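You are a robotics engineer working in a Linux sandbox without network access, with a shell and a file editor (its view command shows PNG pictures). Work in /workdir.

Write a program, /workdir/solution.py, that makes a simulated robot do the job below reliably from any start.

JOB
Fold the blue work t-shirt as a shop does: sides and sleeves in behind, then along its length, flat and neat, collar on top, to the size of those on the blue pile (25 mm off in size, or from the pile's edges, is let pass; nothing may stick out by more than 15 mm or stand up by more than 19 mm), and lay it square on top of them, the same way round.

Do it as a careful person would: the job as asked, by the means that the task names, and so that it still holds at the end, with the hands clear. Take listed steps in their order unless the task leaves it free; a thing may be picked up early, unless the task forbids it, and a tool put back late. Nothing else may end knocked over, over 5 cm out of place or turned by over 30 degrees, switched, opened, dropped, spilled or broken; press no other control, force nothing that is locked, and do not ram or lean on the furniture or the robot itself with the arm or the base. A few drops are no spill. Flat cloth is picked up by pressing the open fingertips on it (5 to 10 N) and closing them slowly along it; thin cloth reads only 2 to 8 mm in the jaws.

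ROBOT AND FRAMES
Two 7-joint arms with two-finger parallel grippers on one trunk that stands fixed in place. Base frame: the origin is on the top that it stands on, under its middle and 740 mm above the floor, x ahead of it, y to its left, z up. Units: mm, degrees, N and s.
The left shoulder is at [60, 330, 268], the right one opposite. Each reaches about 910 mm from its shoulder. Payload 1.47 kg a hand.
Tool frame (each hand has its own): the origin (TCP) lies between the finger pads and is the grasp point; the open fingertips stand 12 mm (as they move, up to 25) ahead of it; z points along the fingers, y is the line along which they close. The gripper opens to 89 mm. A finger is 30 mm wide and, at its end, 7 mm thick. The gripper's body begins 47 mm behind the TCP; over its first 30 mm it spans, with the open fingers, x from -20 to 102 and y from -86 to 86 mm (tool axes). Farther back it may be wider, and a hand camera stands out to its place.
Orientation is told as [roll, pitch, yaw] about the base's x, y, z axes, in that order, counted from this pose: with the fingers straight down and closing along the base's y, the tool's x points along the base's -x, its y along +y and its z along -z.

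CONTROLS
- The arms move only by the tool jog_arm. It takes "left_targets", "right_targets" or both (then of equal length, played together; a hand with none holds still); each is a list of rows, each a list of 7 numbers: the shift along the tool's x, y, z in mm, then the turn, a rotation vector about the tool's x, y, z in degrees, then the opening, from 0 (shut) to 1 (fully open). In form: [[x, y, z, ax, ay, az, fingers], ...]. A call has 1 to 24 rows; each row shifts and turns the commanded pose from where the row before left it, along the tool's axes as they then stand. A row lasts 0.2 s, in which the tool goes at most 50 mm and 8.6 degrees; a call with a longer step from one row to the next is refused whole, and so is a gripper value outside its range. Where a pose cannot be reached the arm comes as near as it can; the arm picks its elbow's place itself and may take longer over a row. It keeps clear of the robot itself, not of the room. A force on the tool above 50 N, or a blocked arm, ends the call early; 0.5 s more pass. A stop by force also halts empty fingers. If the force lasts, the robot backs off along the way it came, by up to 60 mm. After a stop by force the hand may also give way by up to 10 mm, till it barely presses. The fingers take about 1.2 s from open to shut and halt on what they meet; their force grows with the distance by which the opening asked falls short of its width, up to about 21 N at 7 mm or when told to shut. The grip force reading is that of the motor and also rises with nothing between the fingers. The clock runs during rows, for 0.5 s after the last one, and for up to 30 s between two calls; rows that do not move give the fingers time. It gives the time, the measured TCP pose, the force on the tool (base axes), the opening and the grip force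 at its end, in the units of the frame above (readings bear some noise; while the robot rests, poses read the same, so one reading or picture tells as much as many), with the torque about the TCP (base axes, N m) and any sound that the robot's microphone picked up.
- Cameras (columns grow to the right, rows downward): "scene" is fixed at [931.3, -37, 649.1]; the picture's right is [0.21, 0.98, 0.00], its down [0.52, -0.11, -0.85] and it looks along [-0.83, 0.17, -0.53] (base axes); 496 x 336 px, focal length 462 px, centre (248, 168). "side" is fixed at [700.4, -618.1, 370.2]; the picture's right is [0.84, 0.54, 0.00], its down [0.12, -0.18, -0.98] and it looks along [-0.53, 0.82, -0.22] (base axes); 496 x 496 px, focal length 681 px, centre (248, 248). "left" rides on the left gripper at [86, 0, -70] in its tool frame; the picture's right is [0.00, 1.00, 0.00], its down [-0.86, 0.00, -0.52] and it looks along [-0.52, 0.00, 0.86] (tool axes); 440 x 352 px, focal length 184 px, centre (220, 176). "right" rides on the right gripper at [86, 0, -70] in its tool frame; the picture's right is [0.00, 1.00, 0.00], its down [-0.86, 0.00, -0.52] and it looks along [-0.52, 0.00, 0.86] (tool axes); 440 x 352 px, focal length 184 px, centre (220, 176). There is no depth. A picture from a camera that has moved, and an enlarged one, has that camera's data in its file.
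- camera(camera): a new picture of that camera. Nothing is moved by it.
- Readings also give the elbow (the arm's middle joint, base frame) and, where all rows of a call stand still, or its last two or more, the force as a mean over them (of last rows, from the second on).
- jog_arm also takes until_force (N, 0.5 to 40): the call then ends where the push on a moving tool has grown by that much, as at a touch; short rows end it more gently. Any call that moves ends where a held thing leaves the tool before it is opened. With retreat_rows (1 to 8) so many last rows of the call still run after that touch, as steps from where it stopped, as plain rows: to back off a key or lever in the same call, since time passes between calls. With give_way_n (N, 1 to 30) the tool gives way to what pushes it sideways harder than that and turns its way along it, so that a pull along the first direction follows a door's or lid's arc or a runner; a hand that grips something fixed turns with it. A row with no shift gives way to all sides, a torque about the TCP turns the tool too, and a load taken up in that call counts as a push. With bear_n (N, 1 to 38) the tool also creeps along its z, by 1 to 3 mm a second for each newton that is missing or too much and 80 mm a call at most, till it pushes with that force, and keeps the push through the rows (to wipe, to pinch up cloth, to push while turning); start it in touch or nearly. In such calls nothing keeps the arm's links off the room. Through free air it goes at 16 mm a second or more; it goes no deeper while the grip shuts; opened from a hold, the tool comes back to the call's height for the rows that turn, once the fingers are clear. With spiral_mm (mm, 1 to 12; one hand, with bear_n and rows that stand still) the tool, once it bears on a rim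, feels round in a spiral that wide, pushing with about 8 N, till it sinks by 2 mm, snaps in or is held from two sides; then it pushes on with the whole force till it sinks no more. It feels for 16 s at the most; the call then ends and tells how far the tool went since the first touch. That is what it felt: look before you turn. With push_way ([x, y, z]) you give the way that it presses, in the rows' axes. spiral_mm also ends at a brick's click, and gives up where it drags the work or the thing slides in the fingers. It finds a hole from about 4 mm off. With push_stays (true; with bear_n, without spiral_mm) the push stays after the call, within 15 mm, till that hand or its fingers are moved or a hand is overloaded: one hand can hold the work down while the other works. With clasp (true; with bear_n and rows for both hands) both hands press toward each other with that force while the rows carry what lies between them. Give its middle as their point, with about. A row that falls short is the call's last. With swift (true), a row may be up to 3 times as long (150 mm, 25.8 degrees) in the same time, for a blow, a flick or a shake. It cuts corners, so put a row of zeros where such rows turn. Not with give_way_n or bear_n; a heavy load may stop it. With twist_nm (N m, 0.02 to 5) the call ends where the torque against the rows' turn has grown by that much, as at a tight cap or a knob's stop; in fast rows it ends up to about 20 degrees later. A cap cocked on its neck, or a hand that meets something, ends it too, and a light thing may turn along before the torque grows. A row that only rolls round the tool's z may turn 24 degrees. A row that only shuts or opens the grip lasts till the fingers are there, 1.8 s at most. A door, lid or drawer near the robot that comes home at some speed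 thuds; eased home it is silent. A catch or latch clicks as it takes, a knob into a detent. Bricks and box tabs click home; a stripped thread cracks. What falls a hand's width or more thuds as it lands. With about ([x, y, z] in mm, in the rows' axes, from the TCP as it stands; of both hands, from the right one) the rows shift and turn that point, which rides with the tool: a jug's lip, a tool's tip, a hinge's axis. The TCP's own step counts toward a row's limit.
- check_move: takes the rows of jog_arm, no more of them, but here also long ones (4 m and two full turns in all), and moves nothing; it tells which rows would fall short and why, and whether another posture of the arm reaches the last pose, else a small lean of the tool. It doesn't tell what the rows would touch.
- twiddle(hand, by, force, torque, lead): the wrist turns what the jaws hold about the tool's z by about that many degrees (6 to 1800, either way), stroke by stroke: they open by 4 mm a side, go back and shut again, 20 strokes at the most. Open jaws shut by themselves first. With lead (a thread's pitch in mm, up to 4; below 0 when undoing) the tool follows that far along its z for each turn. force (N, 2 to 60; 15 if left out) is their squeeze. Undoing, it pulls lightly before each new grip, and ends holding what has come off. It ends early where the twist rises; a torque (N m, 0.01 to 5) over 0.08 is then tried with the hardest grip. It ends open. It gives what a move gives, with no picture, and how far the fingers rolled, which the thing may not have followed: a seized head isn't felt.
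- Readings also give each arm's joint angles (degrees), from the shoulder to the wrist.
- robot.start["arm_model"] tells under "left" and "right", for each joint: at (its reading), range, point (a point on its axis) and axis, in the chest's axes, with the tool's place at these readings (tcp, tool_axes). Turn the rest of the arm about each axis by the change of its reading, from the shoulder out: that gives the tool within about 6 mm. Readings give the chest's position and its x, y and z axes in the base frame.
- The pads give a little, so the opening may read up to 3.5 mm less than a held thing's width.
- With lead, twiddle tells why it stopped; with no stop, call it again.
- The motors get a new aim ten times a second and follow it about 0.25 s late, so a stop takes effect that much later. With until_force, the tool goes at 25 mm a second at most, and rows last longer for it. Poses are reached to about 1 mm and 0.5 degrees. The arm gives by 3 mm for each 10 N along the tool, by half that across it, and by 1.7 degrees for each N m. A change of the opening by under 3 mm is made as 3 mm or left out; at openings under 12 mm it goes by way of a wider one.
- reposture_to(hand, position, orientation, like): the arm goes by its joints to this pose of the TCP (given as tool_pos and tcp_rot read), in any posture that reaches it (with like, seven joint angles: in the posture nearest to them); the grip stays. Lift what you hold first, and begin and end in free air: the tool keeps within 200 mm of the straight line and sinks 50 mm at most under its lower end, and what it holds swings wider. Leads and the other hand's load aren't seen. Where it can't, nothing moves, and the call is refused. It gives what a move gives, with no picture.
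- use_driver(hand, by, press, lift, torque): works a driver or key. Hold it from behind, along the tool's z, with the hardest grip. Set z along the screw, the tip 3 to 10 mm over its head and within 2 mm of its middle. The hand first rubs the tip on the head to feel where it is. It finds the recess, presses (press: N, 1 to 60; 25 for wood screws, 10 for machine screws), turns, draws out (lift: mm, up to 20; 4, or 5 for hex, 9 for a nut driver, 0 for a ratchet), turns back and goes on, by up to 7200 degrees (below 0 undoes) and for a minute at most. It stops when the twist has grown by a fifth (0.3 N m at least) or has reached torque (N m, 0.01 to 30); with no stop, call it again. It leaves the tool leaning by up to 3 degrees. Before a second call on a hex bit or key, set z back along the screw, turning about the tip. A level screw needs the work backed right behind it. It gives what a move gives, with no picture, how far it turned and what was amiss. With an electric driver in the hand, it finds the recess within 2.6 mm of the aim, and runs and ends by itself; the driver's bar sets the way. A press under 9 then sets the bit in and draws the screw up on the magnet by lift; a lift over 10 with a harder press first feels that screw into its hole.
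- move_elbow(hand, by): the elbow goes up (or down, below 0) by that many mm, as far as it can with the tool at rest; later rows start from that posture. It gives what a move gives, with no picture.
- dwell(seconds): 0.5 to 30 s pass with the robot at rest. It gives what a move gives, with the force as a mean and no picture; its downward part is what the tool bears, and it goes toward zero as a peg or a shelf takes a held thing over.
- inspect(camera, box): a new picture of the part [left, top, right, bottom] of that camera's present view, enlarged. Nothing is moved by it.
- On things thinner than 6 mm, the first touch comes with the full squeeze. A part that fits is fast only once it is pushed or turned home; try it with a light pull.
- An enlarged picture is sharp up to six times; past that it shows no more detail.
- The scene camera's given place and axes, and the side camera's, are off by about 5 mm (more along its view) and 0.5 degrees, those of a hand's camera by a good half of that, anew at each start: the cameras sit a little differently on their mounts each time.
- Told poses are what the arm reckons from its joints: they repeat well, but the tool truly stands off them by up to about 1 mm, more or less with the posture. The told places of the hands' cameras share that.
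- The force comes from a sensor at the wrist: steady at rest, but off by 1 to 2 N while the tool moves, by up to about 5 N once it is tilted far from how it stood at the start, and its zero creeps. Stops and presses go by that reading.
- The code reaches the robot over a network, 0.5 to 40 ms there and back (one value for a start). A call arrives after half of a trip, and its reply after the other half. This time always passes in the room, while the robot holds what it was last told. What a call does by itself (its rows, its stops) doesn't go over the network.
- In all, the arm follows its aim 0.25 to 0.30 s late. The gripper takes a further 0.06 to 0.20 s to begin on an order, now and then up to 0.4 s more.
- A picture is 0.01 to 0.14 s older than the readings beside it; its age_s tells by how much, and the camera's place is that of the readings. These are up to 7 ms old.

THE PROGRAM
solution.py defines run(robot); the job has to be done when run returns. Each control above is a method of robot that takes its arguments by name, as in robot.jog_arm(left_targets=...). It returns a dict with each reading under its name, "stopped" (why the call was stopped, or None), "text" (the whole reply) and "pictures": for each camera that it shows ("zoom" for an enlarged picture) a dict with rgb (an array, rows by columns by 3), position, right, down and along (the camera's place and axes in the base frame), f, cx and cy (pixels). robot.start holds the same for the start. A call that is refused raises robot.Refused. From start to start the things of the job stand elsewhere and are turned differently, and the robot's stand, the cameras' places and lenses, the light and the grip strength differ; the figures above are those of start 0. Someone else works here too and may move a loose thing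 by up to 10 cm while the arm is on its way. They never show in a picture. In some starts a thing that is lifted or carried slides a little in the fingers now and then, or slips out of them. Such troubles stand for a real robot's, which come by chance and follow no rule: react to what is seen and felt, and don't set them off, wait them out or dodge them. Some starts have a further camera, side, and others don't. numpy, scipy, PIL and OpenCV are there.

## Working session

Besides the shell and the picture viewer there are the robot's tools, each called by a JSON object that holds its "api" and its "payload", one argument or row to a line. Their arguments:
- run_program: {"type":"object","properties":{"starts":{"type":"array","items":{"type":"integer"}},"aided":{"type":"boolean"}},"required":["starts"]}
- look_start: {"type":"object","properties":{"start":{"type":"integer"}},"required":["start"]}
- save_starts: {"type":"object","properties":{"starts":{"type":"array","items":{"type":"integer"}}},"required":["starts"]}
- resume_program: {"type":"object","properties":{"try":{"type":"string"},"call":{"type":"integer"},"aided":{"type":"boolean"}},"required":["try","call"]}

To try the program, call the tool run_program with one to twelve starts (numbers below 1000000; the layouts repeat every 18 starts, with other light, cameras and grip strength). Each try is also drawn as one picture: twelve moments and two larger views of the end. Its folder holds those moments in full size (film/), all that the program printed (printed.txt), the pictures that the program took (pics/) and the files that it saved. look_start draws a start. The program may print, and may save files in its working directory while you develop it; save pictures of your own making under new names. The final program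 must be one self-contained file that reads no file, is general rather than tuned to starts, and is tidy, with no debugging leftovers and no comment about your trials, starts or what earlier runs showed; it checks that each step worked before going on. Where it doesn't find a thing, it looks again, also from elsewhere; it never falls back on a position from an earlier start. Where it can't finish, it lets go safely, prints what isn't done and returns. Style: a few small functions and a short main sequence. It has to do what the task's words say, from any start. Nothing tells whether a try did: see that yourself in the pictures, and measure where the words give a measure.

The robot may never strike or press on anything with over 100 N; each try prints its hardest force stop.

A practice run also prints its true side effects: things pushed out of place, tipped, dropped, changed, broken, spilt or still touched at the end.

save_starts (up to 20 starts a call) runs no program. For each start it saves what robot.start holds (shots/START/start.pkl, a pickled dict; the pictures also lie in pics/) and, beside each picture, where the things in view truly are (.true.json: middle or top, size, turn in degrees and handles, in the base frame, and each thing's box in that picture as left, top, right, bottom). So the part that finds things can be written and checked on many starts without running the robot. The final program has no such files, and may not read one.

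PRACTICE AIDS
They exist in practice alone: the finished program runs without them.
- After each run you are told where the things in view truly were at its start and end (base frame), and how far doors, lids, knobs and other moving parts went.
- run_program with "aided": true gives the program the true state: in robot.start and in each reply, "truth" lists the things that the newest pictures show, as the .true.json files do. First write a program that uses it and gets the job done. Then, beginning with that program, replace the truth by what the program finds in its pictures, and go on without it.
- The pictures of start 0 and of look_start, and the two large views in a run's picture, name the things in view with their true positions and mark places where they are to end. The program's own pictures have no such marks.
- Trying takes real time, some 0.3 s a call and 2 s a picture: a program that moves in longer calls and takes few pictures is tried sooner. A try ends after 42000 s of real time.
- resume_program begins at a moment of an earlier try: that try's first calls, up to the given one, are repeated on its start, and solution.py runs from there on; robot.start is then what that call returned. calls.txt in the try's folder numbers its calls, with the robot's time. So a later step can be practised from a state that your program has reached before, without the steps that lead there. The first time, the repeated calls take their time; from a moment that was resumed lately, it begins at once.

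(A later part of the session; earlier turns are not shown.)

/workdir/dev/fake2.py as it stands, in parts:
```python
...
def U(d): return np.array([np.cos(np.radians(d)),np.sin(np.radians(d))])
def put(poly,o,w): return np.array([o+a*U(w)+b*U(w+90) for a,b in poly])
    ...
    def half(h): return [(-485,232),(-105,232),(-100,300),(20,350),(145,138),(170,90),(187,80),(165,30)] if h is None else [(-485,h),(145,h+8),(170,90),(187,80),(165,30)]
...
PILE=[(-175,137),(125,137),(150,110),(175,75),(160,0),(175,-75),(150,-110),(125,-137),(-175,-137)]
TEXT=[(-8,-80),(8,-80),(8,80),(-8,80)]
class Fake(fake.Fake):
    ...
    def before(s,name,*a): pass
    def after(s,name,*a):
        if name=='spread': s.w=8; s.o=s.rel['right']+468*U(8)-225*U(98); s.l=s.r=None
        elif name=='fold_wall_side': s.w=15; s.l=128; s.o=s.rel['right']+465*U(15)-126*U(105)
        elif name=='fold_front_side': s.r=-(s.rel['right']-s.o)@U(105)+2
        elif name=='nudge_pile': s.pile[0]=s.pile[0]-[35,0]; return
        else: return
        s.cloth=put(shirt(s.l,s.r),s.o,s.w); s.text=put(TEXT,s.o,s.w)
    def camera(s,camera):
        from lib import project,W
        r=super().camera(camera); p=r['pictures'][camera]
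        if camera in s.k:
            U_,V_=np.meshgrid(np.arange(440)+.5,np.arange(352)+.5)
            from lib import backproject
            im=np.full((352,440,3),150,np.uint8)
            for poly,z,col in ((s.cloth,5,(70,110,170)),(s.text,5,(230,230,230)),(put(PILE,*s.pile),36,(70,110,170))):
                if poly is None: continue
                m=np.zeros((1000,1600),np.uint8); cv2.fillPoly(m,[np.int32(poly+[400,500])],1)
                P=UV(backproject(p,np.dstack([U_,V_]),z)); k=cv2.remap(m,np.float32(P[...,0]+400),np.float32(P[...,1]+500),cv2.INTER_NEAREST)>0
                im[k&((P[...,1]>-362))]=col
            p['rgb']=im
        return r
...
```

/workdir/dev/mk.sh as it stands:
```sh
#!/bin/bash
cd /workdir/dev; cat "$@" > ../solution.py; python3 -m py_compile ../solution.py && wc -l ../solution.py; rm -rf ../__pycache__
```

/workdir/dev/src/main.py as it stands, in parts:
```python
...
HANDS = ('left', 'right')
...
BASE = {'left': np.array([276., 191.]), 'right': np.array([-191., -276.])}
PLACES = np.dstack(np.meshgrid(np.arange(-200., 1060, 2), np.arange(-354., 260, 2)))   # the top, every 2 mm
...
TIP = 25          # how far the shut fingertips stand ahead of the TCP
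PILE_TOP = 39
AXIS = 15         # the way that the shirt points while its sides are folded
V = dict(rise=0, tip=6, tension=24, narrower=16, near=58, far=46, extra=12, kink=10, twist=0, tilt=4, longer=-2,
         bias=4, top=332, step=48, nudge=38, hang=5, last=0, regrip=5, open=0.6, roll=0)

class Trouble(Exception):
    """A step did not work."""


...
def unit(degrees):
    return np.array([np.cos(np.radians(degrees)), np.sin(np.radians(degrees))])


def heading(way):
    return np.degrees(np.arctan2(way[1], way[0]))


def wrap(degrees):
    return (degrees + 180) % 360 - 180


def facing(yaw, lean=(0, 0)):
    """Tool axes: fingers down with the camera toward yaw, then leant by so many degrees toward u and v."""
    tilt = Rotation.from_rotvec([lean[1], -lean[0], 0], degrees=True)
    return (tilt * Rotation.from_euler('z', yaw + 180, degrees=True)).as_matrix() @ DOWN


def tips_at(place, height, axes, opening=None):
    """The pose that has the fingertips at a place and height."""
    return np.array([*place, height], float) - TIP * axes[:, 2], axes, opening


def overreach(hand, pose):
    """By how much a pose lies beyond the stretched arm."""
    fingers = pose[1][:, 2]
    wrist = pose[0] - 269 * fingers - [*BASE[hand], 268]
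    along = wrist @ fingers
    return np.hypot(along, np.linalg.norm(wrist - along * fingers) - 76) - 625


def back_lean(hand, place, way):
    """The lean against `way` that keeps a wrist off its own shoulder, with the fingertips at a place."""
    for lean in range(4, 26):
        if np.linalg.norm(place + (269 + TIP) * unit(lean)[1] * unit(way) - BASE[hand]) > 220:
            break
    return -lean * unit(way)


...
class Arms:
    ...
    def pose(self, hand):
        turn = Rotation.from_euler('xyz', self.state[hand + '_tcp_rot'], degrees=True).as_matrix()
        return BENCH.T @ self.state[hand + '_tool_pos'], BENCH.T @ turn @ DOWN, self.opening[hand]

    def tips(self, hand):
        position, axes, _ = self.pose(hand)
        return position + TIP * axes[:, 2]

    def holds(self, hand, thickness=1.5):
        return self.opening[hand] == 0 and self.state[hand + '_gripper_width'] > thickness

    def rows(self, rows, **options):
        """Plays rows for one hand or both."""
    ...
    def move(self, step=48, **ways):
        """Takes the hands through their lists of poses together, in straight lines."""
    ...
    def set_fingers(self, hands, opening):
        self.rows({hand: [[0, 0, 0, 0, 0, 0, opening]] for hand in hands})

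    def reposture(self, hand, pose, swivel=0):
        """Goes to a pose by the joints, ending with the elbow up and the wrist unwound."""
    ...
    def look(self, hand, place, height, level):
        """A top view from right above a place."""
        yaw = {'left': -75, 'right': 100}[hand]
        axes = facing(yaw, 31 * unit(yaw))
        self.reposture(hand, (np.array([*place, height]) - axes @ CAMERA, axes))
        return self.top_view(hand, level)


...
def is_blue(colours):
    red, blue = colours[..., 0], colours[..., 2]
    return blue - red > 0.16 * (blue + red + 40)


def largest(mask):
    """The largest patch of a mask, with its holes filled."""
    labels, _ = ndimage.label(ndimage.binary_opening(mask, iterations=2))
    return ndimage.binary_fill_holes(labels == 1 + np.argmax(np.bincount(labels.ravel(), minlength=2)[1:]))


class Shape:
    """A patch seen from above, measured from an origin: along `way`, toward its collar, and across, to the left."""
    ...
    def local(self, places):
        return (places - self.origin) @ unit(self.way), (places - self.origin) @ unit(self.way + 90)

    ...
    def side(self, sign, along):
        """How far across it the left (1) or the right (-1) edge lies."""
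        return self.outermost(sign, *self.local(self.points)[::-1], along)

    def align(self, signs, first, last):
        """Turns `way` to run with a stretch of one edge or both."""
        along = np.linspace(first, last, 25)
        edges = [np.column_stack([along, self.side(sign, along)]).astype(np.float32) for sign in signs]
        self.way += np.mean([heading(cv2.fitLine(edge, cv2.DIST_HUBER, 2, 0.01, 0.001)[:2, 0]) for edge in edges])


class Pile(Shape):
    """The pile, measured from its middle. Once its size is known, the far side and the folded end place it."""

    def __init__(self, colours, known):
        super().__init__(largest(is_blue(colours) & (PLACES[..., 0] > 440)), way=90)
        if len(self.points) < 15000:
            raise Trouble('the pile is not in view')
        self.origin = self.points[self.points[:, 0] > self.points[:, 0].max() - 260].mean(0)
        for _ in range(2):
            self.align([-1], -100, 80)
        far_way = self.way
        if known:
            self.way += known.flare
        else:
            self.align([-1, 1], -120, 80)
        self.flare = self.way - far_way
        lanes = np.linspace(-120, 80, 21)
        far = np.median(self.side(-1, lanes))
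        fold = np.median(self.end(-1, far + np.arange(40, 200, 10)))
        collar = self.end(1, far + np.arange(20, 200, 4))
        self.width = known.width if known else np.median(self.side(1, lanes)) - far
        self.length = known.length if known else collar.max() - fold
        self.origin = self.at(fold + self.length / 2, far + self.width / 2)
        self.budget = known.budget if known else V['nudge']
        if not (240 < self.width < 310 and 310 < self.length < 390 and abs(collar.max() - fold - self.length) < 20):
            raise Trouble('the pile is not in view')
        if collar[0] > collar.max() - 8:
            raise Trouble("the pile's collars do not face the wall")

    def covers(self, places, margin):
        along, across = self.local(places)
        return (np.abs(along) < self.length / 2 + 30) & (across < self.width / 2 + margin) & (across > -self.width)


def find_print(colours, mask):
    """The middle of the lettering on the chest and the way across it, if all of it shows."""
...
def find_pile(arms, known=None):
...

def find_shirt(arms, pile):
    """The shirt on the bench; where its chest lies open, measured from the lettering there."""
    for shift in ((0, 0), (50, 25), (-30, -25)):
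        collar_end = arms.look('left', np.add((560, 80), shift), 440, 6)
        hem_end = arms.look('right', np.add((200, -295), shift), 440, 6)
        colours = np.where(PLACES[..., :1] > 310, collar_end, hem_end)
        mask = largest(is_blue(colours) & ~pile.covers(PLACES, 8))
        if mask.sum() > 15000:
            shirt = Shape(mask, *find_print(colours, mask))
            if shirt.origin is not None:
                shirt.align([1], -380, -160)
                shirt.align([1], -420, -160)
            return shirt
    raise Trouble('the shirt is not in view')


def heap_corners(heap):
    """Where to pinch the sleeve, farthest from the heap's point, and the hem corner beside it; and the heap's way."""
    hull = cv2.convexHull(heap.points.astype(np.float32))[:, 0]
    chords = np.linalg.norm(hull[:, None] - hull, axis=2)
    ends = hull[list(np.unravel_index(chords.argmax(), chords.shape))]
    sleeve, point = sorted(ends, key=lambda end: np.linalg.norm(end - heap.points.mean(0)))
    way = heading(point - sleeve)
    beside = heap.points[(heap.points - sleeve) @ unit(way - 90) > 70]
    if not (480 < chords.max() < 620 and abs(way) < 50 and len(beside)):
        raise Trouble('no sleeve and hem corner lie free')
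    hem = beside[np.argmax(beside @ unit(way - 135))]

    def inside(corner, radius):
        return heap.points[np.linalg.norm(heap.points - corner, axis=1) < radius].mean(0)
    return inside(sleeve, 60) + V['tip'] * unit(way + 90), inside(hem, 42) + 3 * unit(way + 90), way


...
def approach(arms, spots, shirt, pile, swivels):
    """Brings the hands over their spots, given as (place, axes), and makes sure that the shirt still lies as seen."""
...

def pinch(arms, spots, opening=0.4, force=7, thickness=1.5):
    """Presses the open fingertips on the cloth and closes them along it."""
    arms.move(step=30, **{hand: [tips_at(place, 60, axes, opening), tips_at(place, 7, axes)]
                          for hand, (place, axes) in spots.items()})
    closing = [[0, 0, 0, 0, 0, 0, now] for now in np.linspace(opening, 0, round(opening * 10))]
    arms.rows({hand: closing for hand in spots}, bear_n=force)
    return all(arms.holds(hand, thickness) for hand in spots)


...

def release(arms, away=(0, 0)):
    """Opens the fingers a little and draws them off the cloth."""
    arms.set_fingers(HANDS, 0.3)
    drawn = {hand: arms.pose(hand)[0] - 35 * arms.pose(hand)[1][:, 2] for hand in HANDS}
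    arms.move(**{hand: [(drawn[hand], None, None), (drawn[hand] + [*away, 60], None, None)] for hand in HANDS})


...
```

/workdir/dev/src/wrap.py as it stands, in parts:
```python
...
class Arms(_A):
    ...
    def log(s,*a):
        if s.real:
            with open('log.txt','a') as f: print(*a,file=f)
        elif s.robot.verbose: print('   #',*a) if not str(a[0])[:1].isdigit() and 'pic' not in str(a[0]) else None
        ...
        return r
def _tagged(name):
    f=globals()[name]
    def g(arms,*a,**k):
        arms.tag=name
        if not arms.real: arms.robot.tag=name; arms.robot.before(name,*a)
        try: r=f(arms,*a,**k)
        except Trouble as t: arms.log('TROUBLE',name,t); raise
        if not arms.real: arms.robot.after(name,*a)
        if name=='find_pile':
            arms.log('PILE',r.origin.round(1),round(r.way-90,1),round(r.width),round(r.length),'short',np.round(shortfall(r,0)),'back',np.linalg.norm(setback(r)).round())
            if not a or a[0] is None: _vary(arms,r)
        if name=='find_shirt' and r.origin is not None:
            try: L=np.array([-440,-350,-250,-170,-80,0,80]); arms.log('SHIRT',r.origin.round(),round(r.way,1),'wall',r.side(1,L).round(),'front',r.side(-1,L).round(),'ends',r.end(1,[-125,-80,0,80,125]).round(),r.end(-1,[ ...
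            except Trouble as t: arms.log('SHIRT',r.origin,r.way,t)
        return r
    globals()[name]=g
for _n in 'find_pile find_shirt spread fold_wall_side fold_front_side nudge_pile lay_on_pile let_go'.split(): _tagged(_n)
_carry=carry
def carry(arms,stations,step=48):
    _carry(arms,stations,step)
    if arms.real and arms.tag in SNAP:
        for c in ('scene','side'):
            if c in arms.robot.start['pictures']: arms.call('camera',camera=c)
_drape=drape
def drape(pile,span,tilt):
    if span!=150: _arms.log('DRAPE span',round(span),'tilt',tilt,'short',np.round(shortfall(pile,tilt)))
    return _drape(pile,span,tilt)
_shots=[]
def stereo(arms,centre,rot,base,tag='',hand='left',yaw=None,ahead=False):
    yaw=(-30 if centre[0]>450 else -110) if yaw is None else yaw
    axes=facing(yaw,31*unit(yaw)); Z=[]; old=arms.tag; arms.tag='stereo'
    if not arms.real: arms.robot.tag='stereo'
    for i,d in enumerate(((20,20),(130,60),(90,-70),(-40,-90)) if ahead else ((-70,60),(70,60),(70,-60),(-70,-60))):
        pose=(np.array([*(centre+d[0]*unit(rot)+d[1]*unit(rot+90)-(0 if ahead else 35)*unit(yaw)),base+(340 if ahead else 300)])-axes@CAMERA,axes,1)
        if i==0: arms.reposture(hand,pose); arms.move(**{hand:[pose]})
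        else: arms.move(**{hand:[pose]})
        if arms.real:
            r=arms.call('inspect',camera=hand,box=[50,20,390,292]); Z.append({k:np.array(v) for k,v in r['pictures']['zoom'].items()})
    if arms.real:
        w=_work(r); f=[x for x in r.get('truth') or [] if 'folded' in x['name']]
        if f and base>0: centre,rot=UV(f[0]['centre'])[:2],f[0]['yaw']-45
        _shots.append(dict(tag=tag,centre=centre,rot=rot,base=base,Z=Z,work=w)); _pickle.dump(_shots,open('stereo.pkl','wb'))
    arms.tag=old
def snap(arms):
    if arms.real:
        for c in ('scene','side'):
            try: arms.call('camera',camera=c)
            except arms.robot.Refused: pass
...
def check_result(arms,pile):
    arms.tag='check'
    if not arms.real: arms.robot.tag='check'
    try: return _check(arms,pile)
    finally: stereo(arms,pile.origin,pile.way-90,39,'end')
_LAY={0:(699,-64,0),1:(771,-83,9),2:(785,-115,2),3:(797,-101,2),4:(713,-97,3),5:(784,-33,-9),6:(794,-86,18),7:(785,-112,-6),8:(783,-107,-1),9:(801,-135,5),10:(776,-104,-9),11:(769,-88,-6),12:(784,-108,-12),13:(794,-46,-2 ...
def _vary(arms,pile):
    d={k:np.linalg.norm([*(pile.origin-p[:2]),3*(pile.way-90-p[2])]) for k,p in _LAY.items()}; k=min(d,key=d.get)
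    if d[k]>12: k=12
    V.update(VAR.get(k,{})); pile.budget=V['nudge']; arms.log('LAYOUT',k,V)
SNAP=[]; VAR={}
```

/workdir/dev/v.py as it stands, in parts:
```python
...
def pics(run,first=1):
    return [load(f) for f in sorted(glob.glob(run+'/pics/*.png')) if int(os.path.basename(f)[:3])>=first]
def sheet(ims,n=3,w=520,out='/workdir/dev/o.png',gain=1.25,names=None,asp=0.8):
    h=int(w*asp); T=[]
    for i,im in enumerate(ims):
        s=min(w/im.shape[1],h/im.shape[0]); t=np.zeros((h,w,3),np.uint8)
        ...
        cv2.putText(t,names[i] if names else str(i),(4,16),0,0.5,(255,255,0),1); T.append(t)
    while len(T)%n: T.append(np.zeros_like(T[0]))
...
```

```bash
cd /workdir/dev; grep -v "pic " ../runs/019_start9/log.txt | sed -E 's/ q\[[^]]*\]//g' | grep -v stereo | cut -c1-190; python3 hm.py 19; cp o.png o1.png; python3 - <<'EOF'
from v import *
P=[p for p in pics('/workdir/runs/019_start9') if 'scene' in p['name'] or 'side' in p['name']]
print(len(P))
sheet([p['rgb'] for p in P],5,380,names=[p['name'] for p in P],asp=.85,gain=1.3)
EOF
```

```text
1 D t161.4 r57 |l [567, -23, 342] F[0.8, -0.1, -1.4] w6.5 |r [406, -22, 342] F[0.0, 0.6, -0.7] w6.5  
2 D t164.4 r98 |l [548, -306, 15] F[0.8, 0.9, 4.2] w6.8 |r [384, -304, 16] F[0.6, 1.0, 5.1] w6.5  
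3 D t167.3 r140 |l [548, -306, 16] F[0.8, -0.4, -0.4] w26.4 |r [385, -304, 17] F[0.3, 0.1, 0.7] w26.4  
4 D t168.9 r154 |l [518, -338, 124] F[0.8, -0.2, -0.4] w26.4 |r [352, -339, 123] F[0.1, 0.2, -0.4] w26.4  
5 D t171.0 r155 |l [749, -99, 250] F[-0.1, 0.2, -0.1] w26.4 |r [352, -338, 123] F[0.3, 0.4, 0.1] w26.4  
15 D t182.5 r163 |l [749, -100, 250] F[0.4, 0.1, 0.1] w26.4 |r [150, -400, 200] F[0.3, 0.1, -0.1] w88.8  
16 D t185.1 r165 |l [553, 84, 344] F[-0.4, -0.1, -1.4] w26.8 |r [151, -400, 200] F[0.4, 0.1, -0.1] w88.8  
{'name': 'a', 'back': 72, 'span': 175, 'open': 0.7, 'n': 8, 'force': 9, 'need': 10.5, 'ten': 3, 'force9': 5}
PACK 158.86329938843846 173.12938797473907 -145.45747554302216 2.6747055
18 e2 t187.5 r167 |l [554, 84, 344] F[-0.4, -0.5, -1.5] w26.8 |r [360, -69, 120] F[0.2, 0.5, 0.1] w88.8  
19 e2 t190.7 r168 |l [534, -60, 120] F[0.2, 0.4, 0.1] w26.4 |r [360, -69, 120] F[0.4, 0.5, 0.0] w88.8  
20 e2 t193.1 r183 |l [535, -59, 24] F[0.2, 0.2, 0.7] w62.8 |r [360, -67, 24] F[0.3, -0.0, 0.3] w61.9  
21 e2 t203.9 r369 |l [537, -62, 8] F[-0.3, 0.0, 8.9] w8.4 |r [367, -66, 12] F[1.1, 0.6, 9.5] w9.2  
TOO THIN
24 e2 t207.1 r419 |l [535, -59, 5] F[0.1, 0.6, 2.4] w62.8 |r [364, -67, 8] F[0.4, 0.7, 2.9] w62.4  
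25 e2 t208.2 r431 |l [535, -59, 94] F[0.4, 0.5, 0.1] w62.8 |r [364, -67, 96] F[0.1, 0.1, 0.0] w61.9  
28 e2 t210.0 r434 |l [750, -100, 249] F[0.1, 0.4, 0.0] w62.8 |r [364, -67, 96] F[0.3, 0.1, 0.0] w61.9  
38 e2 t220.2 r441 |l [750, -100, 250] F[0.2, 0.6, -0.2] w62.8 |r [150, -400, 200] F[0.5, 0.1, -0.1] w88.8  
39 e2 t222.8 r443 |l [554, 84, 345] F[-0.6, -0.3, -1.8] w62.8 |r [151, -399, 200] F[0.4, 0.1, -0.1] w88.8  
{'name': 'b', 'back': 76, 'span': 190, 'open': 0.85, 'n': 10, 'force': 12, 'need': 10.5, 'ten': 3, 'force9': 0}
PACK 163.52482029423118 167.59721852838993 -142.60953050851822 1.4833908
41 e2 t224.5 r444 |l [554, 85, 345] F[-0.5, -0.1, -1.7] w62.8 |r [356, -64, 120] F[0.1, 0.2, 0.0] w88.8  
42 e2 t227.7 r446 |l [545, -61, 120] F[0.4, 0.2, 0.1] w62.8 |r [356, -65, 120] F[0.4, 0.1, -0.1] w88.8  
43 e2 t229.4 r453 |l [545, -60, 24] F[0.7, -0.0, 0.3] w75.6 |r [355, -65, 24] F[0.3, 0.3, -0.2] w76.0  
44 e2 t240.3 r653 |l [548, -62, 9] F[-0.6, -0.1, 11.8] w8.8 |r [364, -63, 12] F[-0.2, 0.1, 13.5] w10.3  
TOO THIN
47 e2 t244.2 r713 |l [549, -62, 11] F[0.1, 0.3, -0.1] w76.0 |r [364, -63, 15] F[0.4, 0.5, -0.1] w75.6  
48 e2 t245.4 r724 |l [546, -61, 93] F[0.0, 0.0, -0.1] w76.0 |r [359, -65, 92] F[0.5, 0.2, -0.3] w75.6  
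51 e2 t247.2 r727 |l [751, -99, 249] F[0.2, -0.2, -0.3] w76.0 |r [359, -65, 92] F[0.5, 0.2, -0.2] w75.6  
19/9 D top 53 med 26 p99 48  (-109,122,7) (100,70,2) (6,38,25) (-42,64,8) (5,129,2)
19/9 a top 49 med 24 p99 46  (-114,120,4) (104,57,1) (7,37,22) (-41,60,5) (9,137,2)
19/9 b top 47 med 24 p99 42  (-106,125,5) (110,46,2) (12,37,23) (-33,64,5) (18,137,2)
8
```

View /workdir/dev/o1.png

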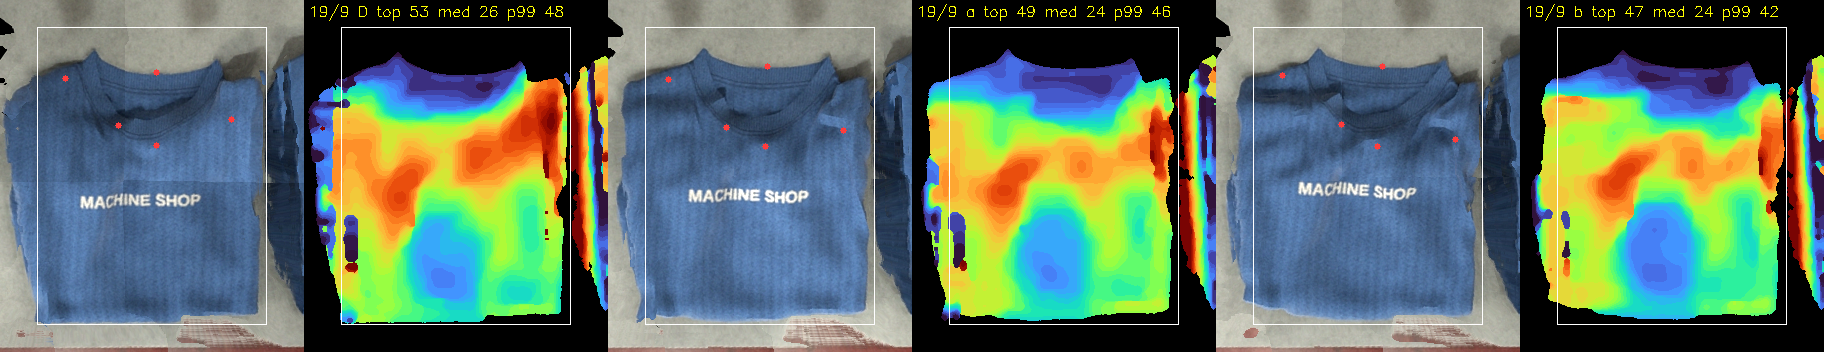

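View /workdir/dev/o.png

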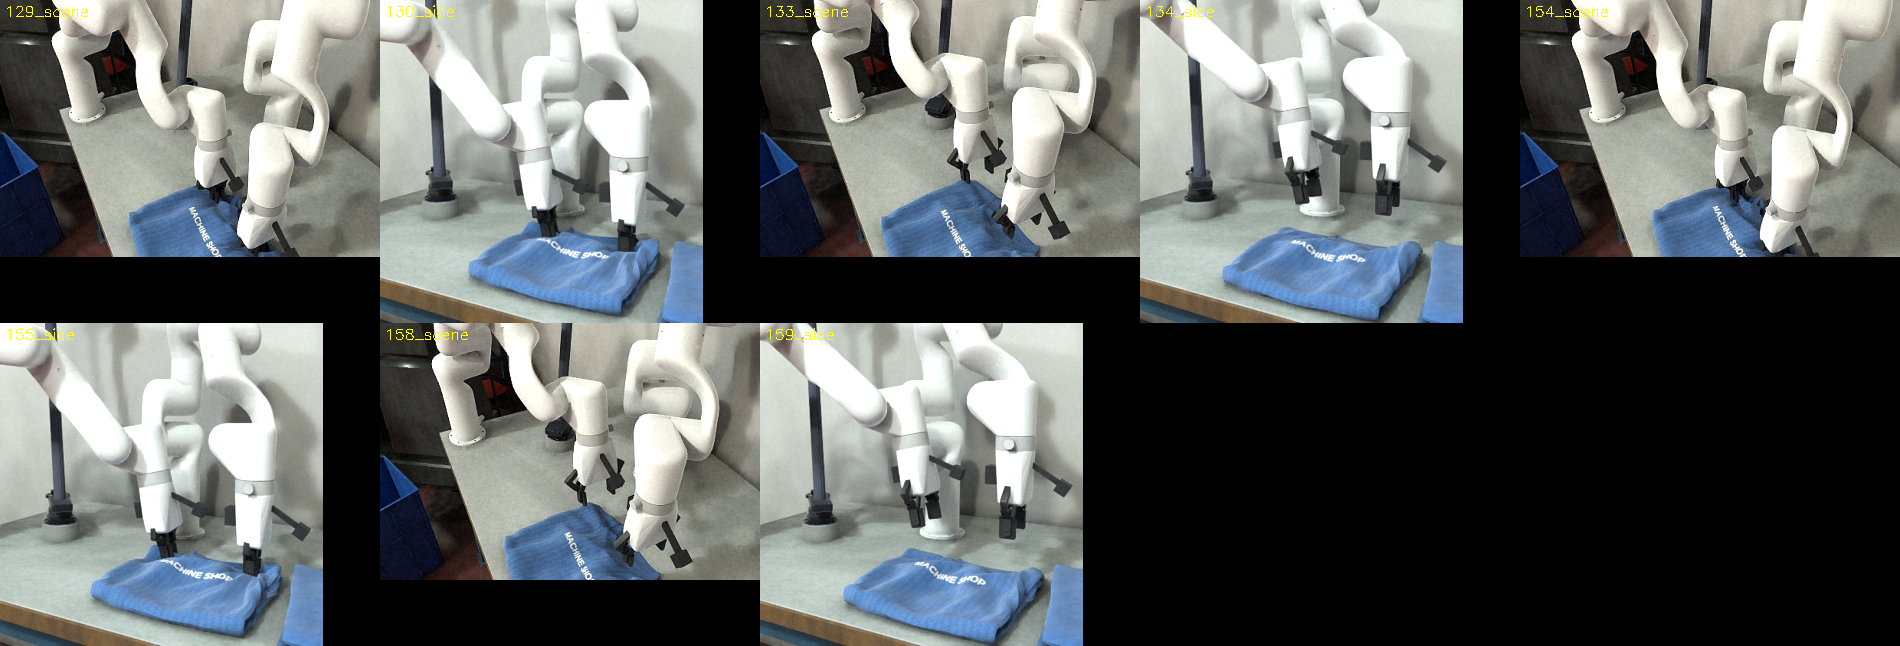

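```bash
cd /workdir/dev; cp src/main.py src/main_faceup.py; cp src/wrap.py src/wrap_faceup.py; python3 - <<'EOF'
s=open('src/main.py').read()
a=s.index("V = dict("); b=s.index("class Trouble")
s=s[:a]+'''V = dict(tension=20, hem_half=130, top_half=138, front=-396, high=500, sag=25, last=6,
         c_in=0, c_open=0.36, c_up=125, drag=55, loop=14, c_ten=0, c_roll=25,
         d_in=32, d_open=0.5, d_up=290, trail=462, length=362, d_loop=14, d_ten=6, d_roll=25,
         e_back=85, e_in=52, e_open=0.8, e_force=10, e_ten=4, e_press=0, e_lean=20, e_drag=10)


'''+s[b:]
s=s.replace("AXIS = 15         # the way that the shirt points while its sides are folded\n","AXIS = 3          # the way that the shirt points while it is folded\nSIDE = 240        # from the shirt's middle to its side seams\n")
s=s.replace("V['tip']","6").replace("        self.budget = known.budget if known else V['nudge']\n","")
# shape helpers
s=s.replace('''

class Pile(Shape):''','''
    def corner(self, bearing, radius):
        """The middle of the cloth round its outermost point in a direction, counted from `way`."""
        tip = self.points[np.argmax(self.points @ unit(self.way + bearing))]
        return self.points[np.linalg.norm(self.points - tip, axis=1) < radius].mean(0)

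    def centre_on_collar(self):
        """Puts the origin midway between the collar's two tips."""
        along, across = self.local(self.points)
        halves = [(sign * across > 30) & (sign * across < 130) for sign in (1, -1)]
        if not all(half.any() for half in halves):
            raise Trouble('the collar is not in view')
        self.origin = np.mean([self.points[half][along[half] > along[half].max() - 4].mean(0) for half in halves], 0)


class Pile(Shape):''')
a=s.index("def find_shirt"); b=s.index("def heap_corners")
s=s[:a]+'''def find_shirt(arms, pile, level=6):
    """The shirt on the bench, measured from the lettering on its chest, if that shows."""
    for shift in ((0, 0), (50, 25), (-30, -25)):
        collar_end = arms.look('left', np.add((560, 80), shift), 440, level)
        hem_end = arms.look('right', np.add((200, -295), shift), 440, level)
        colours = np.where(PLACES[..., :1] > 310, collar_end, hem_end)
        mask = largest(is_blue(colours) & ~pile.covers(PLACES, 8))
        if mask.sum() > 15000:
            return Shape(mask, *find_print(colours, mask))
    raise Trouble('the shirt is not in view')


'''+s[b:]
a=s.index("def release("); 
s=s[:a]+'''def release(arms, away=(0, 0), opening=0.3):
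    """Opens the fingers and draws them off the cloth."""
    arms.set_fingers(HANDS, opening)
    drawn = {hand: arms.pose(hand)[0] - 35 * arms.pose(hand)[1][:, 2] for hand in HANDS}
    arms.move(**{hand: [(drawn[hand], None, None), (drawn[hand] + [*away, 60], None, None)] for hand in HANDS})


def abreast(right, way, span, height, left_axes, right_axes, rise=0):
    """A station with the right fingertips at a place and the left ones a span from there."""
    return {'left': tips_at(right + span * unit(way), height + rise, left_axes),
            'right': tips_at(right, height, right_axes)}


def astride(middle, height, way, span, leans, roll=0):
    """A station across the shirt, whose collar points along `way`; the hands lean toward the left one's side."""
    line = Rotation.from_euler('ZX', [way - 90, roll], degrees=True).as_matrix()
    return abreast(middle - span / 2 * unit(way - 90), way - 90, span, height,
                   *(line @ facing(0, (lean, 0)) for lean in leans))


# ---------------------------------------------------------------- the steps

def push_pile(arms, pile, shift):
    """Slides the pile sideways, with the open fingers against one of its sides."""
    travel, way = np.linalg.norm(shift), heading(shift)
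    start = pile.origin - (pile.width / 2 + 45) * unit(way)
    if abs(way) < 90:
        axes, lead = facing(way + 180, 15 * unit(way)), 30
    else:
        leans = [facing(way + 180, lean * unit(way + 180)) for lean in range(0, 40, 2)]
        axes, lead = next((axes for axes in leans if overreach('left', tips_at(start, -4, axes)) < -5), leans[-1]), 25
    end = start + (lead + travel) * unit(way)
    arms.reposture('left', tips_at(start, 120, axes))
    arms.move(step=30, left=[tips_at(start, 100, axes, 1), tips_at(start, -3, axes)])
    arms.move(step=12, left=[tips_at(end, -3, axes)])
    arms.move(left=[tips_at(end - 25 * unit(way), 10, axes), tips_at(end - 25 * unit(way), 130, axes)])


def spread(arms, pile):
    """Hangs the shirt by a sleeve and a hem corner beyond the bench's edge and draws it in flat, face up."""
    heap = find_shirt(arms, pile)
    sleeve, hem, way = heap_corners(heap)
    crowded = np.clip(230 - np.linalg.norm(sleeve - BASE['right']), 0, 90) / 4
    spot = {'left': (sleeve, facing(way - 21, -crowded * unit(way - 21)))}
    arms.reposture('right', tips_at((80, -480), 275, facing(0)))
    approach(arms, spot, heap, pile, {'left': 20})
    if not pinch(arms, spot):
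        raise Trouble('the sleeve was not caught')
    arms.move(left=[tips_at(sleeve + 20, 100, facing(way - 36, -crowded * unit(way - 21))),
                    tips_at((max(sleeve[0], 0) + 200, min(sleeve[1] + 40, -110)), 200, facing(-75, (0, 10)))])
    arms.move(right=[tips_at(hem + (-40, -60), 140, facing(way + 44), 0.4)])
    if not any(pinch(arms, {'right': (hem + deeper * unit(way + 20), facing(way + 44))}) for deeper in (0, 10, 20)):
        raise Trouble('the hem corner was not caught')

    def station(right, way, span, height, left_yaw, right_yaw, out=0):
        right = np.array(right)
        return abreast(right, way, span, height, facing(left_yaw, (0, -out)),
                       facing(right_yaw, back_lean('right', right, 0) - (0, out)))
    carry(arms, [{'left': tips_at((400, -240), 355, facing(-77, (0, -15))),
                  'right': tips_at((80, -320), 275, facing(15, (0, -15)))},
                 station((25, -448), 0, 425, 430, -70, -20, 35)])
    arms.reposture('left', station((25, -448), 0, 535, 430, -66, -20, 35)['left'], 30)
    carry(arms, [station((10, -403), 3, 535, 175, -62, -25, 15), station((-15, -283), 11, 535, 65, -52, 0),
                 station((-45, -173), 16, 535, 35, -35, 10),
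                 abreast(np.array([-87, -67]), 18, 525, 12, facing(-15, (-17, 0)), facing(0, (-8, 0)))])
    release(arms, (20, -10))


def turn_over(arms, pile):
    """Lifts the shirt by one side's fold line and lays it face down, with that side and its sleeve on its back."""
    shirt = find_shirt(arms, pile)
    if shirt.origin is None:
        raise Trouble('the shirt does not lie open')
    for _ in range(2):
        shirt.align([1], -400, -160)
    line = np.median(shirt.side(1, np.linspace(-420, -260, 9))) - SIDE + V['hem_half']
    hem = shirt.at(shirt.end(-1, line - 15) + 20, line)
    shirt.centre_on_collar()
    shoulder = shirt.at(shirt.end(1, V['top_half']) - 20, V['top_half'])
    span, way = np.linalg.norm(shoulder - hem), heading(shoulder - hem)
    spots = {'right': (hem, facing(way, back_lean('right', hem, way))), 'left': (shoulder, facing(way))}
    approach(arms, spots, shirt, pile, {'left': 25, 'right': 0})
    if not pinch(arms, spots):
        raise Trouble('the side was not caught')

    def station(right, way, height, lean=0, twist=0, rise=0, span=span + V['tension']):
        roll = lean * unit(way + 90)
        return abreast(right, way, span, height, facing(way, roll / 3 + back_lean('left', right + span * unit(way), way)),
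                       facing(way + twist, roll + back_lean('right', right + (0, -5 * lean), way)), rise)
    end, inward, drop = np.array([-52, V['front']]), unit(AXIS + 90), SIDE + V['hem_half']
    carry(arms, [station(hem + (5, -20), way, 70, span=span + V['tension'] / 2), station(np.array([-45, -190]), 7, 300),
                 station(np.array([-55, -130]), 8, V['high'], 5, -10),
                 station(end + drop * inward, 13, V['high'] - 30, 15, -35, 30)])
    carry(arms, [station(end + (drop - 5) * inward, AXIS + 1, drop + 10, 15, -35),
                 station(end + (0.55 * drop - V['sag']) * inward, AXIS, 0.55 * drop, 8),
                 station(end + 45 * inward, AXIS, 60, 15), station(end, AXIS, 7, 20, span=span + V['last'])])
    release(arms)
    return end


def fold_other_side(arms, pile, crease):
    """Draws the shirt well onto the bench by its open side, and lays that side and its sleeve over its back."""
    shirt = find_shirt(arms, pile)
    shirt.origin, shirt.way = crease, AXIS
    hem = shirt.corner(135, 40) if False else None
    along, across = shirt.local(shirt.points)
    low = Shape(shirt.mask & (shirt.local(PLACES)[0] < 200), crease, AXIS)
    hem = low.corner(135, 42)
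    sleeve = shirt.corner(62, 42) + V['c_in'] * unit(AXIS - 58)
    spots = {'right': (hem, facing(AXIS - 25, (-4, 14))), 'left': (sleeve, facing(AXIS - 15, back_lean('left', sleeve, -15)))}
    approach(arms, spots, shirt, pile, {'left': 10, 'right': 0})
    if not pinch(arms, spots, V['c_open']):
        raise Trouble('the side was not caught')

    inward = unit(AXIS + 90)
    widths = {'right': 2 * V['hem_half'], 'left': 2 * V['top_half'] - 3}
    stations = [{}, {}, {}, {}]
    for hand, (place, axes) in spots.items():
        along, across = shirt.local(place)
        along += V['c_ten'] * (hand == 'left')
        fold, flap = widths[hand] + V['drag'], across - widths[hand] - V['loop']
        yaw = {'right': 25, 'left': 15}[hand]
        path = [(across, V['c_up'] + 15 * (hand == 'left'), 0), (fold - 10, max(0.9 * flap, 85), 0.4),
                (fold - 0.7 * flap, 0.55 * flap + 5, 0.8), (fold - flap, 14, 1)]
        for station, (at, height, share) in zip(stations, path):
            place = shirt.at(along, at)
            roll = (V['c_roll'] * share if hand == 'left' else 14 + share * (V['c_roll'] - 14)) * inward
            station[hand] = tips_at(place, height, facing(AXIS + yaw * (2 * share - 1), roll + back_lean(hand, place - 5 * roll, -15 * (1 - share))))
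    carry(arms, stations[:1], 30)
    carry(arms, stations[1:], 36)
    release(arms, opening=0.45)


def fold_length(arms, pile):
    """Lifts the strip by its shoulders, which draws the hem toward them, and lays them on the hem."""
    shirt = find_shirt(arms, pile, 10)
    shirt.origin, shirt.way = shirt.points.mean(0), AXIS
    for _ in range(2):
        shirt.align([-1, 1], -280, 240)
    lanes = np.linspace(-280, 240, 21)
    shirt.origin = shirt.at(0, np.median(shirt.side(1, lanes) + shirt.side(-1, lanes)) / 2)
    tip, hem = shirt.end(1, np.arange(-110, 110, 4)).max(), np.median(shirt.end(-1, np.arange(-100, 101, 20)))
    sides = np.array([np.median(shirt.side(sign, tip - np.arange(70, 120, 10))) - sign * V['d_in'] for sign in (1, -1)])
    grip = shirt.end(1, sides).min() - 24
    middle, span, way = shirt.at(grip, sides.mean()), sides[0] - sides[1], shirt.way + 180
    leans = 8, 8
    first = astride(middle, 0, way, span, leans)
    spots = {hand: ((pose[0] + TIP * pose[1][:, 2])[:2], pose[1]) for hand, pose in first.items()}
    approach(arms, spots, shirt, pile, {'left': 10, 'right': 0})
    if not pinch(arms, spots, V['d_open'], 8, 5):
        raise Trouble('the shoulders were not caught')

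    hem_now = grip - V['trail'] * (grip - hem) / 625
    flap = V['length'] - (tip - grip)
    fold = hem_now + tip - hem - V['length'] - V['d_loop']

    def station(along, height, roll=0):
        return astride(shirt.at(along, sides.mean()), height, way, span + V['d_ten'], leans, -roll)
    carry(arms, [station(grip - 5, 60), station(grip, V['d_up'], -10)], 36)
    carry(arms, [station(fold, 0.92 * flap), station(fold - 0.55 * flap, 0.62 * flap, V['d_roll'] / 2),
                 station(fold - 0.92 * flap, 65, V['d_roll']), station(fold - flap, 18, V['d_roll'])], 40)
    release(arms, opening=0.5)


def drape(pile, length, span):
    """Stations that set the hanging shirt's fold on the pile's and lay it down toward the collars."""
    hang, leans = length - V['e_back'] - 20, (10, V['e_lean'])
    fold, end = 9 - length / 2, V['e_drag'] + length / 2 - V['e_back']
    path = [(fold - 5, hang + 35), (fold, hang), (fold + 0.25 * hang, 0.87 * hang), (fold + 0.62 * hang, 0.58 * hang),
            (end - 8, 62), (end, 17)]
    return [astride(pile.at(along, 0), PILE_TOP + height, pile.way, span, leans) for along, height in path]


def reach_shift(pile):
    """How far the pile has to come toward the right arm."""
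    stations, toward = drape(pile, V['length'], 170), np.array([*unit(pile.way + 90), 0])
    for travel in range(0, 300, 5):
        if all(overreach('right', (station['right'][0] + travel * toward, station['right'][1])) < -8 for station in stations):
            break
    return travel * toward[:2]


def lay_on_pile(arms, pile):
    """Pinches all layers at the collar end, carries the shirt hanging from there and lays it on the pile."""
    shirt = find_shirt(arms, pile, 16)
    shirt.origin, shirt.way = shirt.points.mean(0), AXIS + 180
    for _ in range(2):
        shirt.align([-1, 1], -130, 100)
    lanes = np.linspace(-130, 100, 21)
    shirt.origin = shirt.at(0, np.median(shirt.side(1, lanes) + shirt.side(-1, lanes)) / 2)
    tip, fold = shirt.end(1, np.arange(-110, 110, 4)).max(), np.median(shirt.end(-1, np.arange(-100, 101, 20)))
    span, way, leans = np.median(shirt.side(1, lanes) - shirt.side(-1, lanes)) - 2 * V['e_in'], shirt.way, (10, V['e_lean'])
    grip = shirt.at(tip - V['e_back'], 0)
    first = astride(grip, 0, way, span, leans)
    spots = {hand: ((pose[0] + TIP * pose[1][:, 2])[:2], pose[1]) for hand, pose in first.items()}
    approach(arms, spots, shirt, pile, {'left': 0, 'right': 0})
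    if not pinch(arms, spots, V['e_open'], V['e_force'], 8, 22):
        print('not all layers were caught')

    span += V['e_ten']
    stations = drape(pile, tip - fold, span)
    carry(arms, [astride(grip - 15 * unit(way), 70, way, span, leans), astride(grip - 120 * unit(way), 220, way, span, leans),
                 astride(grip - 230 * unit(way), 330, way - 15, span, leans), stations[0]], 40)
    carry(arms, stations[1:], 32)
    if V['e_press']:
        arms.rows({hand: [[0, 0, 0, 0, 0, 0, now] for now in np.linspace(0, V['e_open'], 6)] for hand in HANDS}, bear_n=V['e_press'])
    release(arms, opening=V['e_open'])
    arms.move(right=[tips_at((250, -300), 220, facing(0))])


# ---------------------------------------------------------------- the job

def check_result(arms, pile):
    colours = arms.look('left', pile.at(160, 0), 500, PILE_TOP + 12)
    mask = largest(is_blue(colours) & pile.covers(PLACES, 120))
    along, across = pile.local(PLACES[mask])
    over = [along.max() - pile.length / 2, -along.min() - pile.length / 2, across.max() - pile.width / 2, -across.min() - pile.width / 2]
    print('over', np.round(over), find_print(colours, mask))


def let_go(arms):
    holding = [hand for hand in HANDS if arms.holds(hand)]
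    if holding:
        arms.move(**{hand: [tips_at(np.clip(arms.tips(hand)[:2], (-60, -300), (900, -100)), 60, arms.pose(hand)[1])] for hand in holding})
    release(arms)


def attempt(step, arms, *arguments):
    for last in (False, True):
        try:
            return step(arms, *arguments)
        except Trouble as trouble:
            print(trouble)
            let_go(arms)
            if last or 'caught' not in str(trouble):
                raise


def run(robot):
    arms = Arms(robot)
    try:
        pile = find_pile(arms)
        home = pile.origin
        crowding = pile.width / 2 + 5 - pile.local(np.array([[615, -240], [565, 50]]))[1].min()
        if crowding > 5:
            push_pile(arms, pile, (crowding + 5) * unit(pile.way - 90))
            pile = find_pile(arms, pile)
        attempt(spread, arms, pile)
        crease = attempt(turn_over, arms, pile)
        attempt(fold_other_side, arms, pile, crease)
        attempt(fold_length, arms, pile)
        for _ in range(3):
            pile = find_pile(arms, pile)
            if not reach_shift(pile).any():
                break
            push_pile(arms, pile, reach_shift(pile) + 10 * unit(pile.way + 90))
        lay_on_pile(arms, pile)
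        check_result(arms, pile)
        push_pile(arms, pile, home - pile.origin)
    except Trouble as trouble:
        print('Not done:', trouble)
'''
s=s.replace("    hem = shirt.corner(135, 40) if False else None\n    along, across = shirt.local(shirt.points)\n","")
s=s.replace("def pinch(arms, spots, opening=0.4, force=7, thickness=1.5):","def pinch(arms, spots, opening=0.4, force=7, thickness=1.5, height=7):").replace("tips_at(place, 7, axes)]","tips_at(place, height, axes)]")
s=s.replace("is_blue(colours) & (PLACES[..., 0] > 440)","is_blue(colours) & (PLACES[..., 0] > 415)")
open('src/main.py','w').write(s)

w=open('src/wrap.py').read()
a=w.index("def _tagged"); b=w.index("_shots=[]")
w=w[:a]+'''def _tagged(name):
    f=globals()[name]
    def g(arms,*a,**k):
        old=arms.tag; arms.tag=name
        if not arms.real: arms.robot.tag=name; arms.robot.before(name,*a)
        try: r=f(arms,*a,**k)
        except Trouble as t: arms.log('TROUBLE',name,t); raise
        if not arms.real: arms.robot.after(name,*a); arms.robot.tag=old
        arms.tag=old
        if name=='find_pile':
            arms.log('PILE',r.origin.round(1),round(r.way-90,1),round(r.width),round(r.length))
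            if not a or a[0] is None: _vary(arms,r)
        if name=='push_pile': arms.log('PUSH',np.round(a[1]))
        if name in STEREO and arms.real:
            for c,rot,yaw in STEREO[name]:
                if c[0]>400: arms.reposture('left',tips_at((750,-100),250,facing(-20)))
                else: arms.reposture('left',tips_at((560,0),300,facing(-50)))
                stereo(arms,np.array(c,float),rot,0,name[:6],'right',yaw)
        return r
    globals()[name]=g
for _n in 'find_pile find_shirt spread turn_over fold_other_side fold_length push_pile lay_on_pile let_go'.split(): _tagged(_n)
STEREO={'fold_length':[((230,-190),93,10)]}
_carry=carry
def carry(arms,stations,step=48):
    try: _carry(arms,stations,step)
    finally:
        if arms.tag in SNAP: snap(arms)
'''+w[b:]
w=w.replace("; pile.budget=V['nudge']","").replace("yaw=(-30 if centre[0]>450 else -110) if yaw is None else yaw","yaw=(-75 if centre[0]>450 else -110) if yaw is None else yaw")
w=w.replace("finally: stereo(arms,pile.origin,pile.way-90,39,'end')","finally: stereo(arms,pile.origin,pile.way-90,39,'end',yaw=-20)")
open('src/wrap.py','w').write(w)

f=open('fake2.py').read()
a=f.index("        if name=='spread'"); b=f.index("    def camera")
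f=f[:a]+'''        if name=='spread': s.w=8; s.o=s.rel['right']+468*U(8)-225*U(98); s.cloth=put(shirt(None,None),s.o,s.w); s.text=put(TEXT,s.o,s.w)
        elif name=='turn_over': s.w=3; s.o=s.rel['right']+465*U(3)+130*U(93); s.cloth=put(shirt(None,130),s.o,s.w); s.text=None
        elif name=='fold_other_side': s.o=s.o+55*U(93); s.cloth=put(shirt(132,132),s.o,s.w)
        elif name=='fold_length': c=(s.rel['right']+s.rel['left'])/2+125*U(3); s.cloth=put(PILE,c,183); s.text=put(TEXT,c,183)
        elif name=='push_pile': s.pile[0]=s.pile[0]+a[1]
        elif name=='lay_on_pile': s.cloth=None; s.text=None
'''+f[b:]
open('fake2.py','w').write(f)
EOF
cat > src/var.py <<'EOF'
SNAP=['turn_over','fold_other_side','fold_length','lay_on_pile']
EOF
./mk.sh src/main.py src/wrap.py src/var.py; python3 fake2.py 1 1 2>&1 | tail -60 | cut -c1-220
```

```text
725 ../solution.py
Traceback (most recent call last):
  File "/workdir/dev/fake2.py", line 51, in <module>
    try: G['run'](f)
         ~~~~~~~~^^^
  File "<string>", line 622, in run
  File "<string>", line 602, in attempt
  File "<string>", line 670, in g
  File "<string>", line 520, in fold_length
  File "<string>", line 350, in approach
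  File "<string>", line 176, in reposture
  File "<string>", line 654, in call
  File "<string>", line 120, in call
  File "/workdir/dev/fake.py", line 77, in reposture_to
    s.q[hand],ok=s.k[hand].ik(np.array(position),ori(*orientation),like,200); assert ok
                                                                                     ^^
AssertionError
start 1
   # PILE [770.6 -84. ] 8.9 274 351
   # LAYOUT 1 {'tension': 20, 'hem_half': 130, 'top_half': 138, 'front': -396, 'high': 500, 'sag': 25, 'last': 6, 'c_in': 0, 'c_open': 0.36, 'c_up': 125, 'drag': 55, 'loop': 14, 'c_ten': 0, 'c_roll': 25, 'd_in': 32, 'd_o
 20  36.8 spread     l[449, 86, 130] q[-24, -34, 3, 163, 9, 67, 4] r[-59, -77, 131] q[64, -42, 33, 163, 30, 64, 28] !pole 32 r body
 21  39.0 find_shirt l[550, 116, 336] q[-55, -47, 0, 143, 31, 82, -89] r[-59, -77, 131] q[64, -42, 33, 163, 30, 64, 28] !pole 32 r body
 31  54.2 turn_over  l[524, 109, 525] q[-36, -22, 7, 86, 0, 122, 28] r[-68, -33, 494] q[65, -38, 14, 105, 26, 109, 62] !pole 15 r body
 32  58.1 turn_over  l[544, -368, 32] q[1, 52, 27, 77, -22, 65, 79] r[-50, -404, 30] q[56, -34, -74, 167, -34, 50, -30] !pole 17 r body
 43  70.0 fold_other_side l[405, 82, 31] q[-18, -28, 14, 179, 17, 41, 12] r[-70, -62, 31] q[116, -21, -13, 180, 32, 12, 50] !pole 33 r body !lim 0 r J4
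 44  73.6 fold_other_side l[405, 82, 31] q[-18, -28, 14, 179, 17, 41, 12] r[-70, -62, 31] q[116, -21, -13, 180, 32, 12, 50] !pole 33 r body !lim 1 r J4
 45  75.1 fold_other_side l[405, 82, 164] q[-21, -54, 10, 166, 11, 79, 14] r[-67, -63, 149] q[96, -49, -7, 172, 17, 53, 58] !lim 1 r J4
 46  77.8 fold_other_side l[418, -222, 37] q[-10, 38, 42, 108, -26, 72, 109] r[-58, -159, 35] q[95, -32, -53, 180, 2, 39, -24] !self -12 r wri-sho !lim 1 r J4
 47  78.5 fold_other_side l[418, -222, 37] q[-10, 38, 42, 108, -26, 72, 109] r[-58, -159, 35] q[95, -32, -53, 180, 2, 39, -24] !self -12 r wri-sho !lim 1 r J4
 48  79.6 fold_other_side l[420, -236, 128] q[-11, 31, 46, 101, -21, 84, 106] r[-47, -173, 125] q[81, -53, -39, 173, -2, 67, -13] !self 6 r wri-sho
86 {'wall': (44, 'elb', 'fold_other_side'), 'back': (-54, 'up', 'turn_over'), 'arms': (20, 'Lbody-Rf2', 'spread'), 'self': (-12, 'r wri-sho', 'fold_other_side'), 'pole': (15, 'r body', 'turn_over'), 'lim': (0, 'r J4', 'f
```

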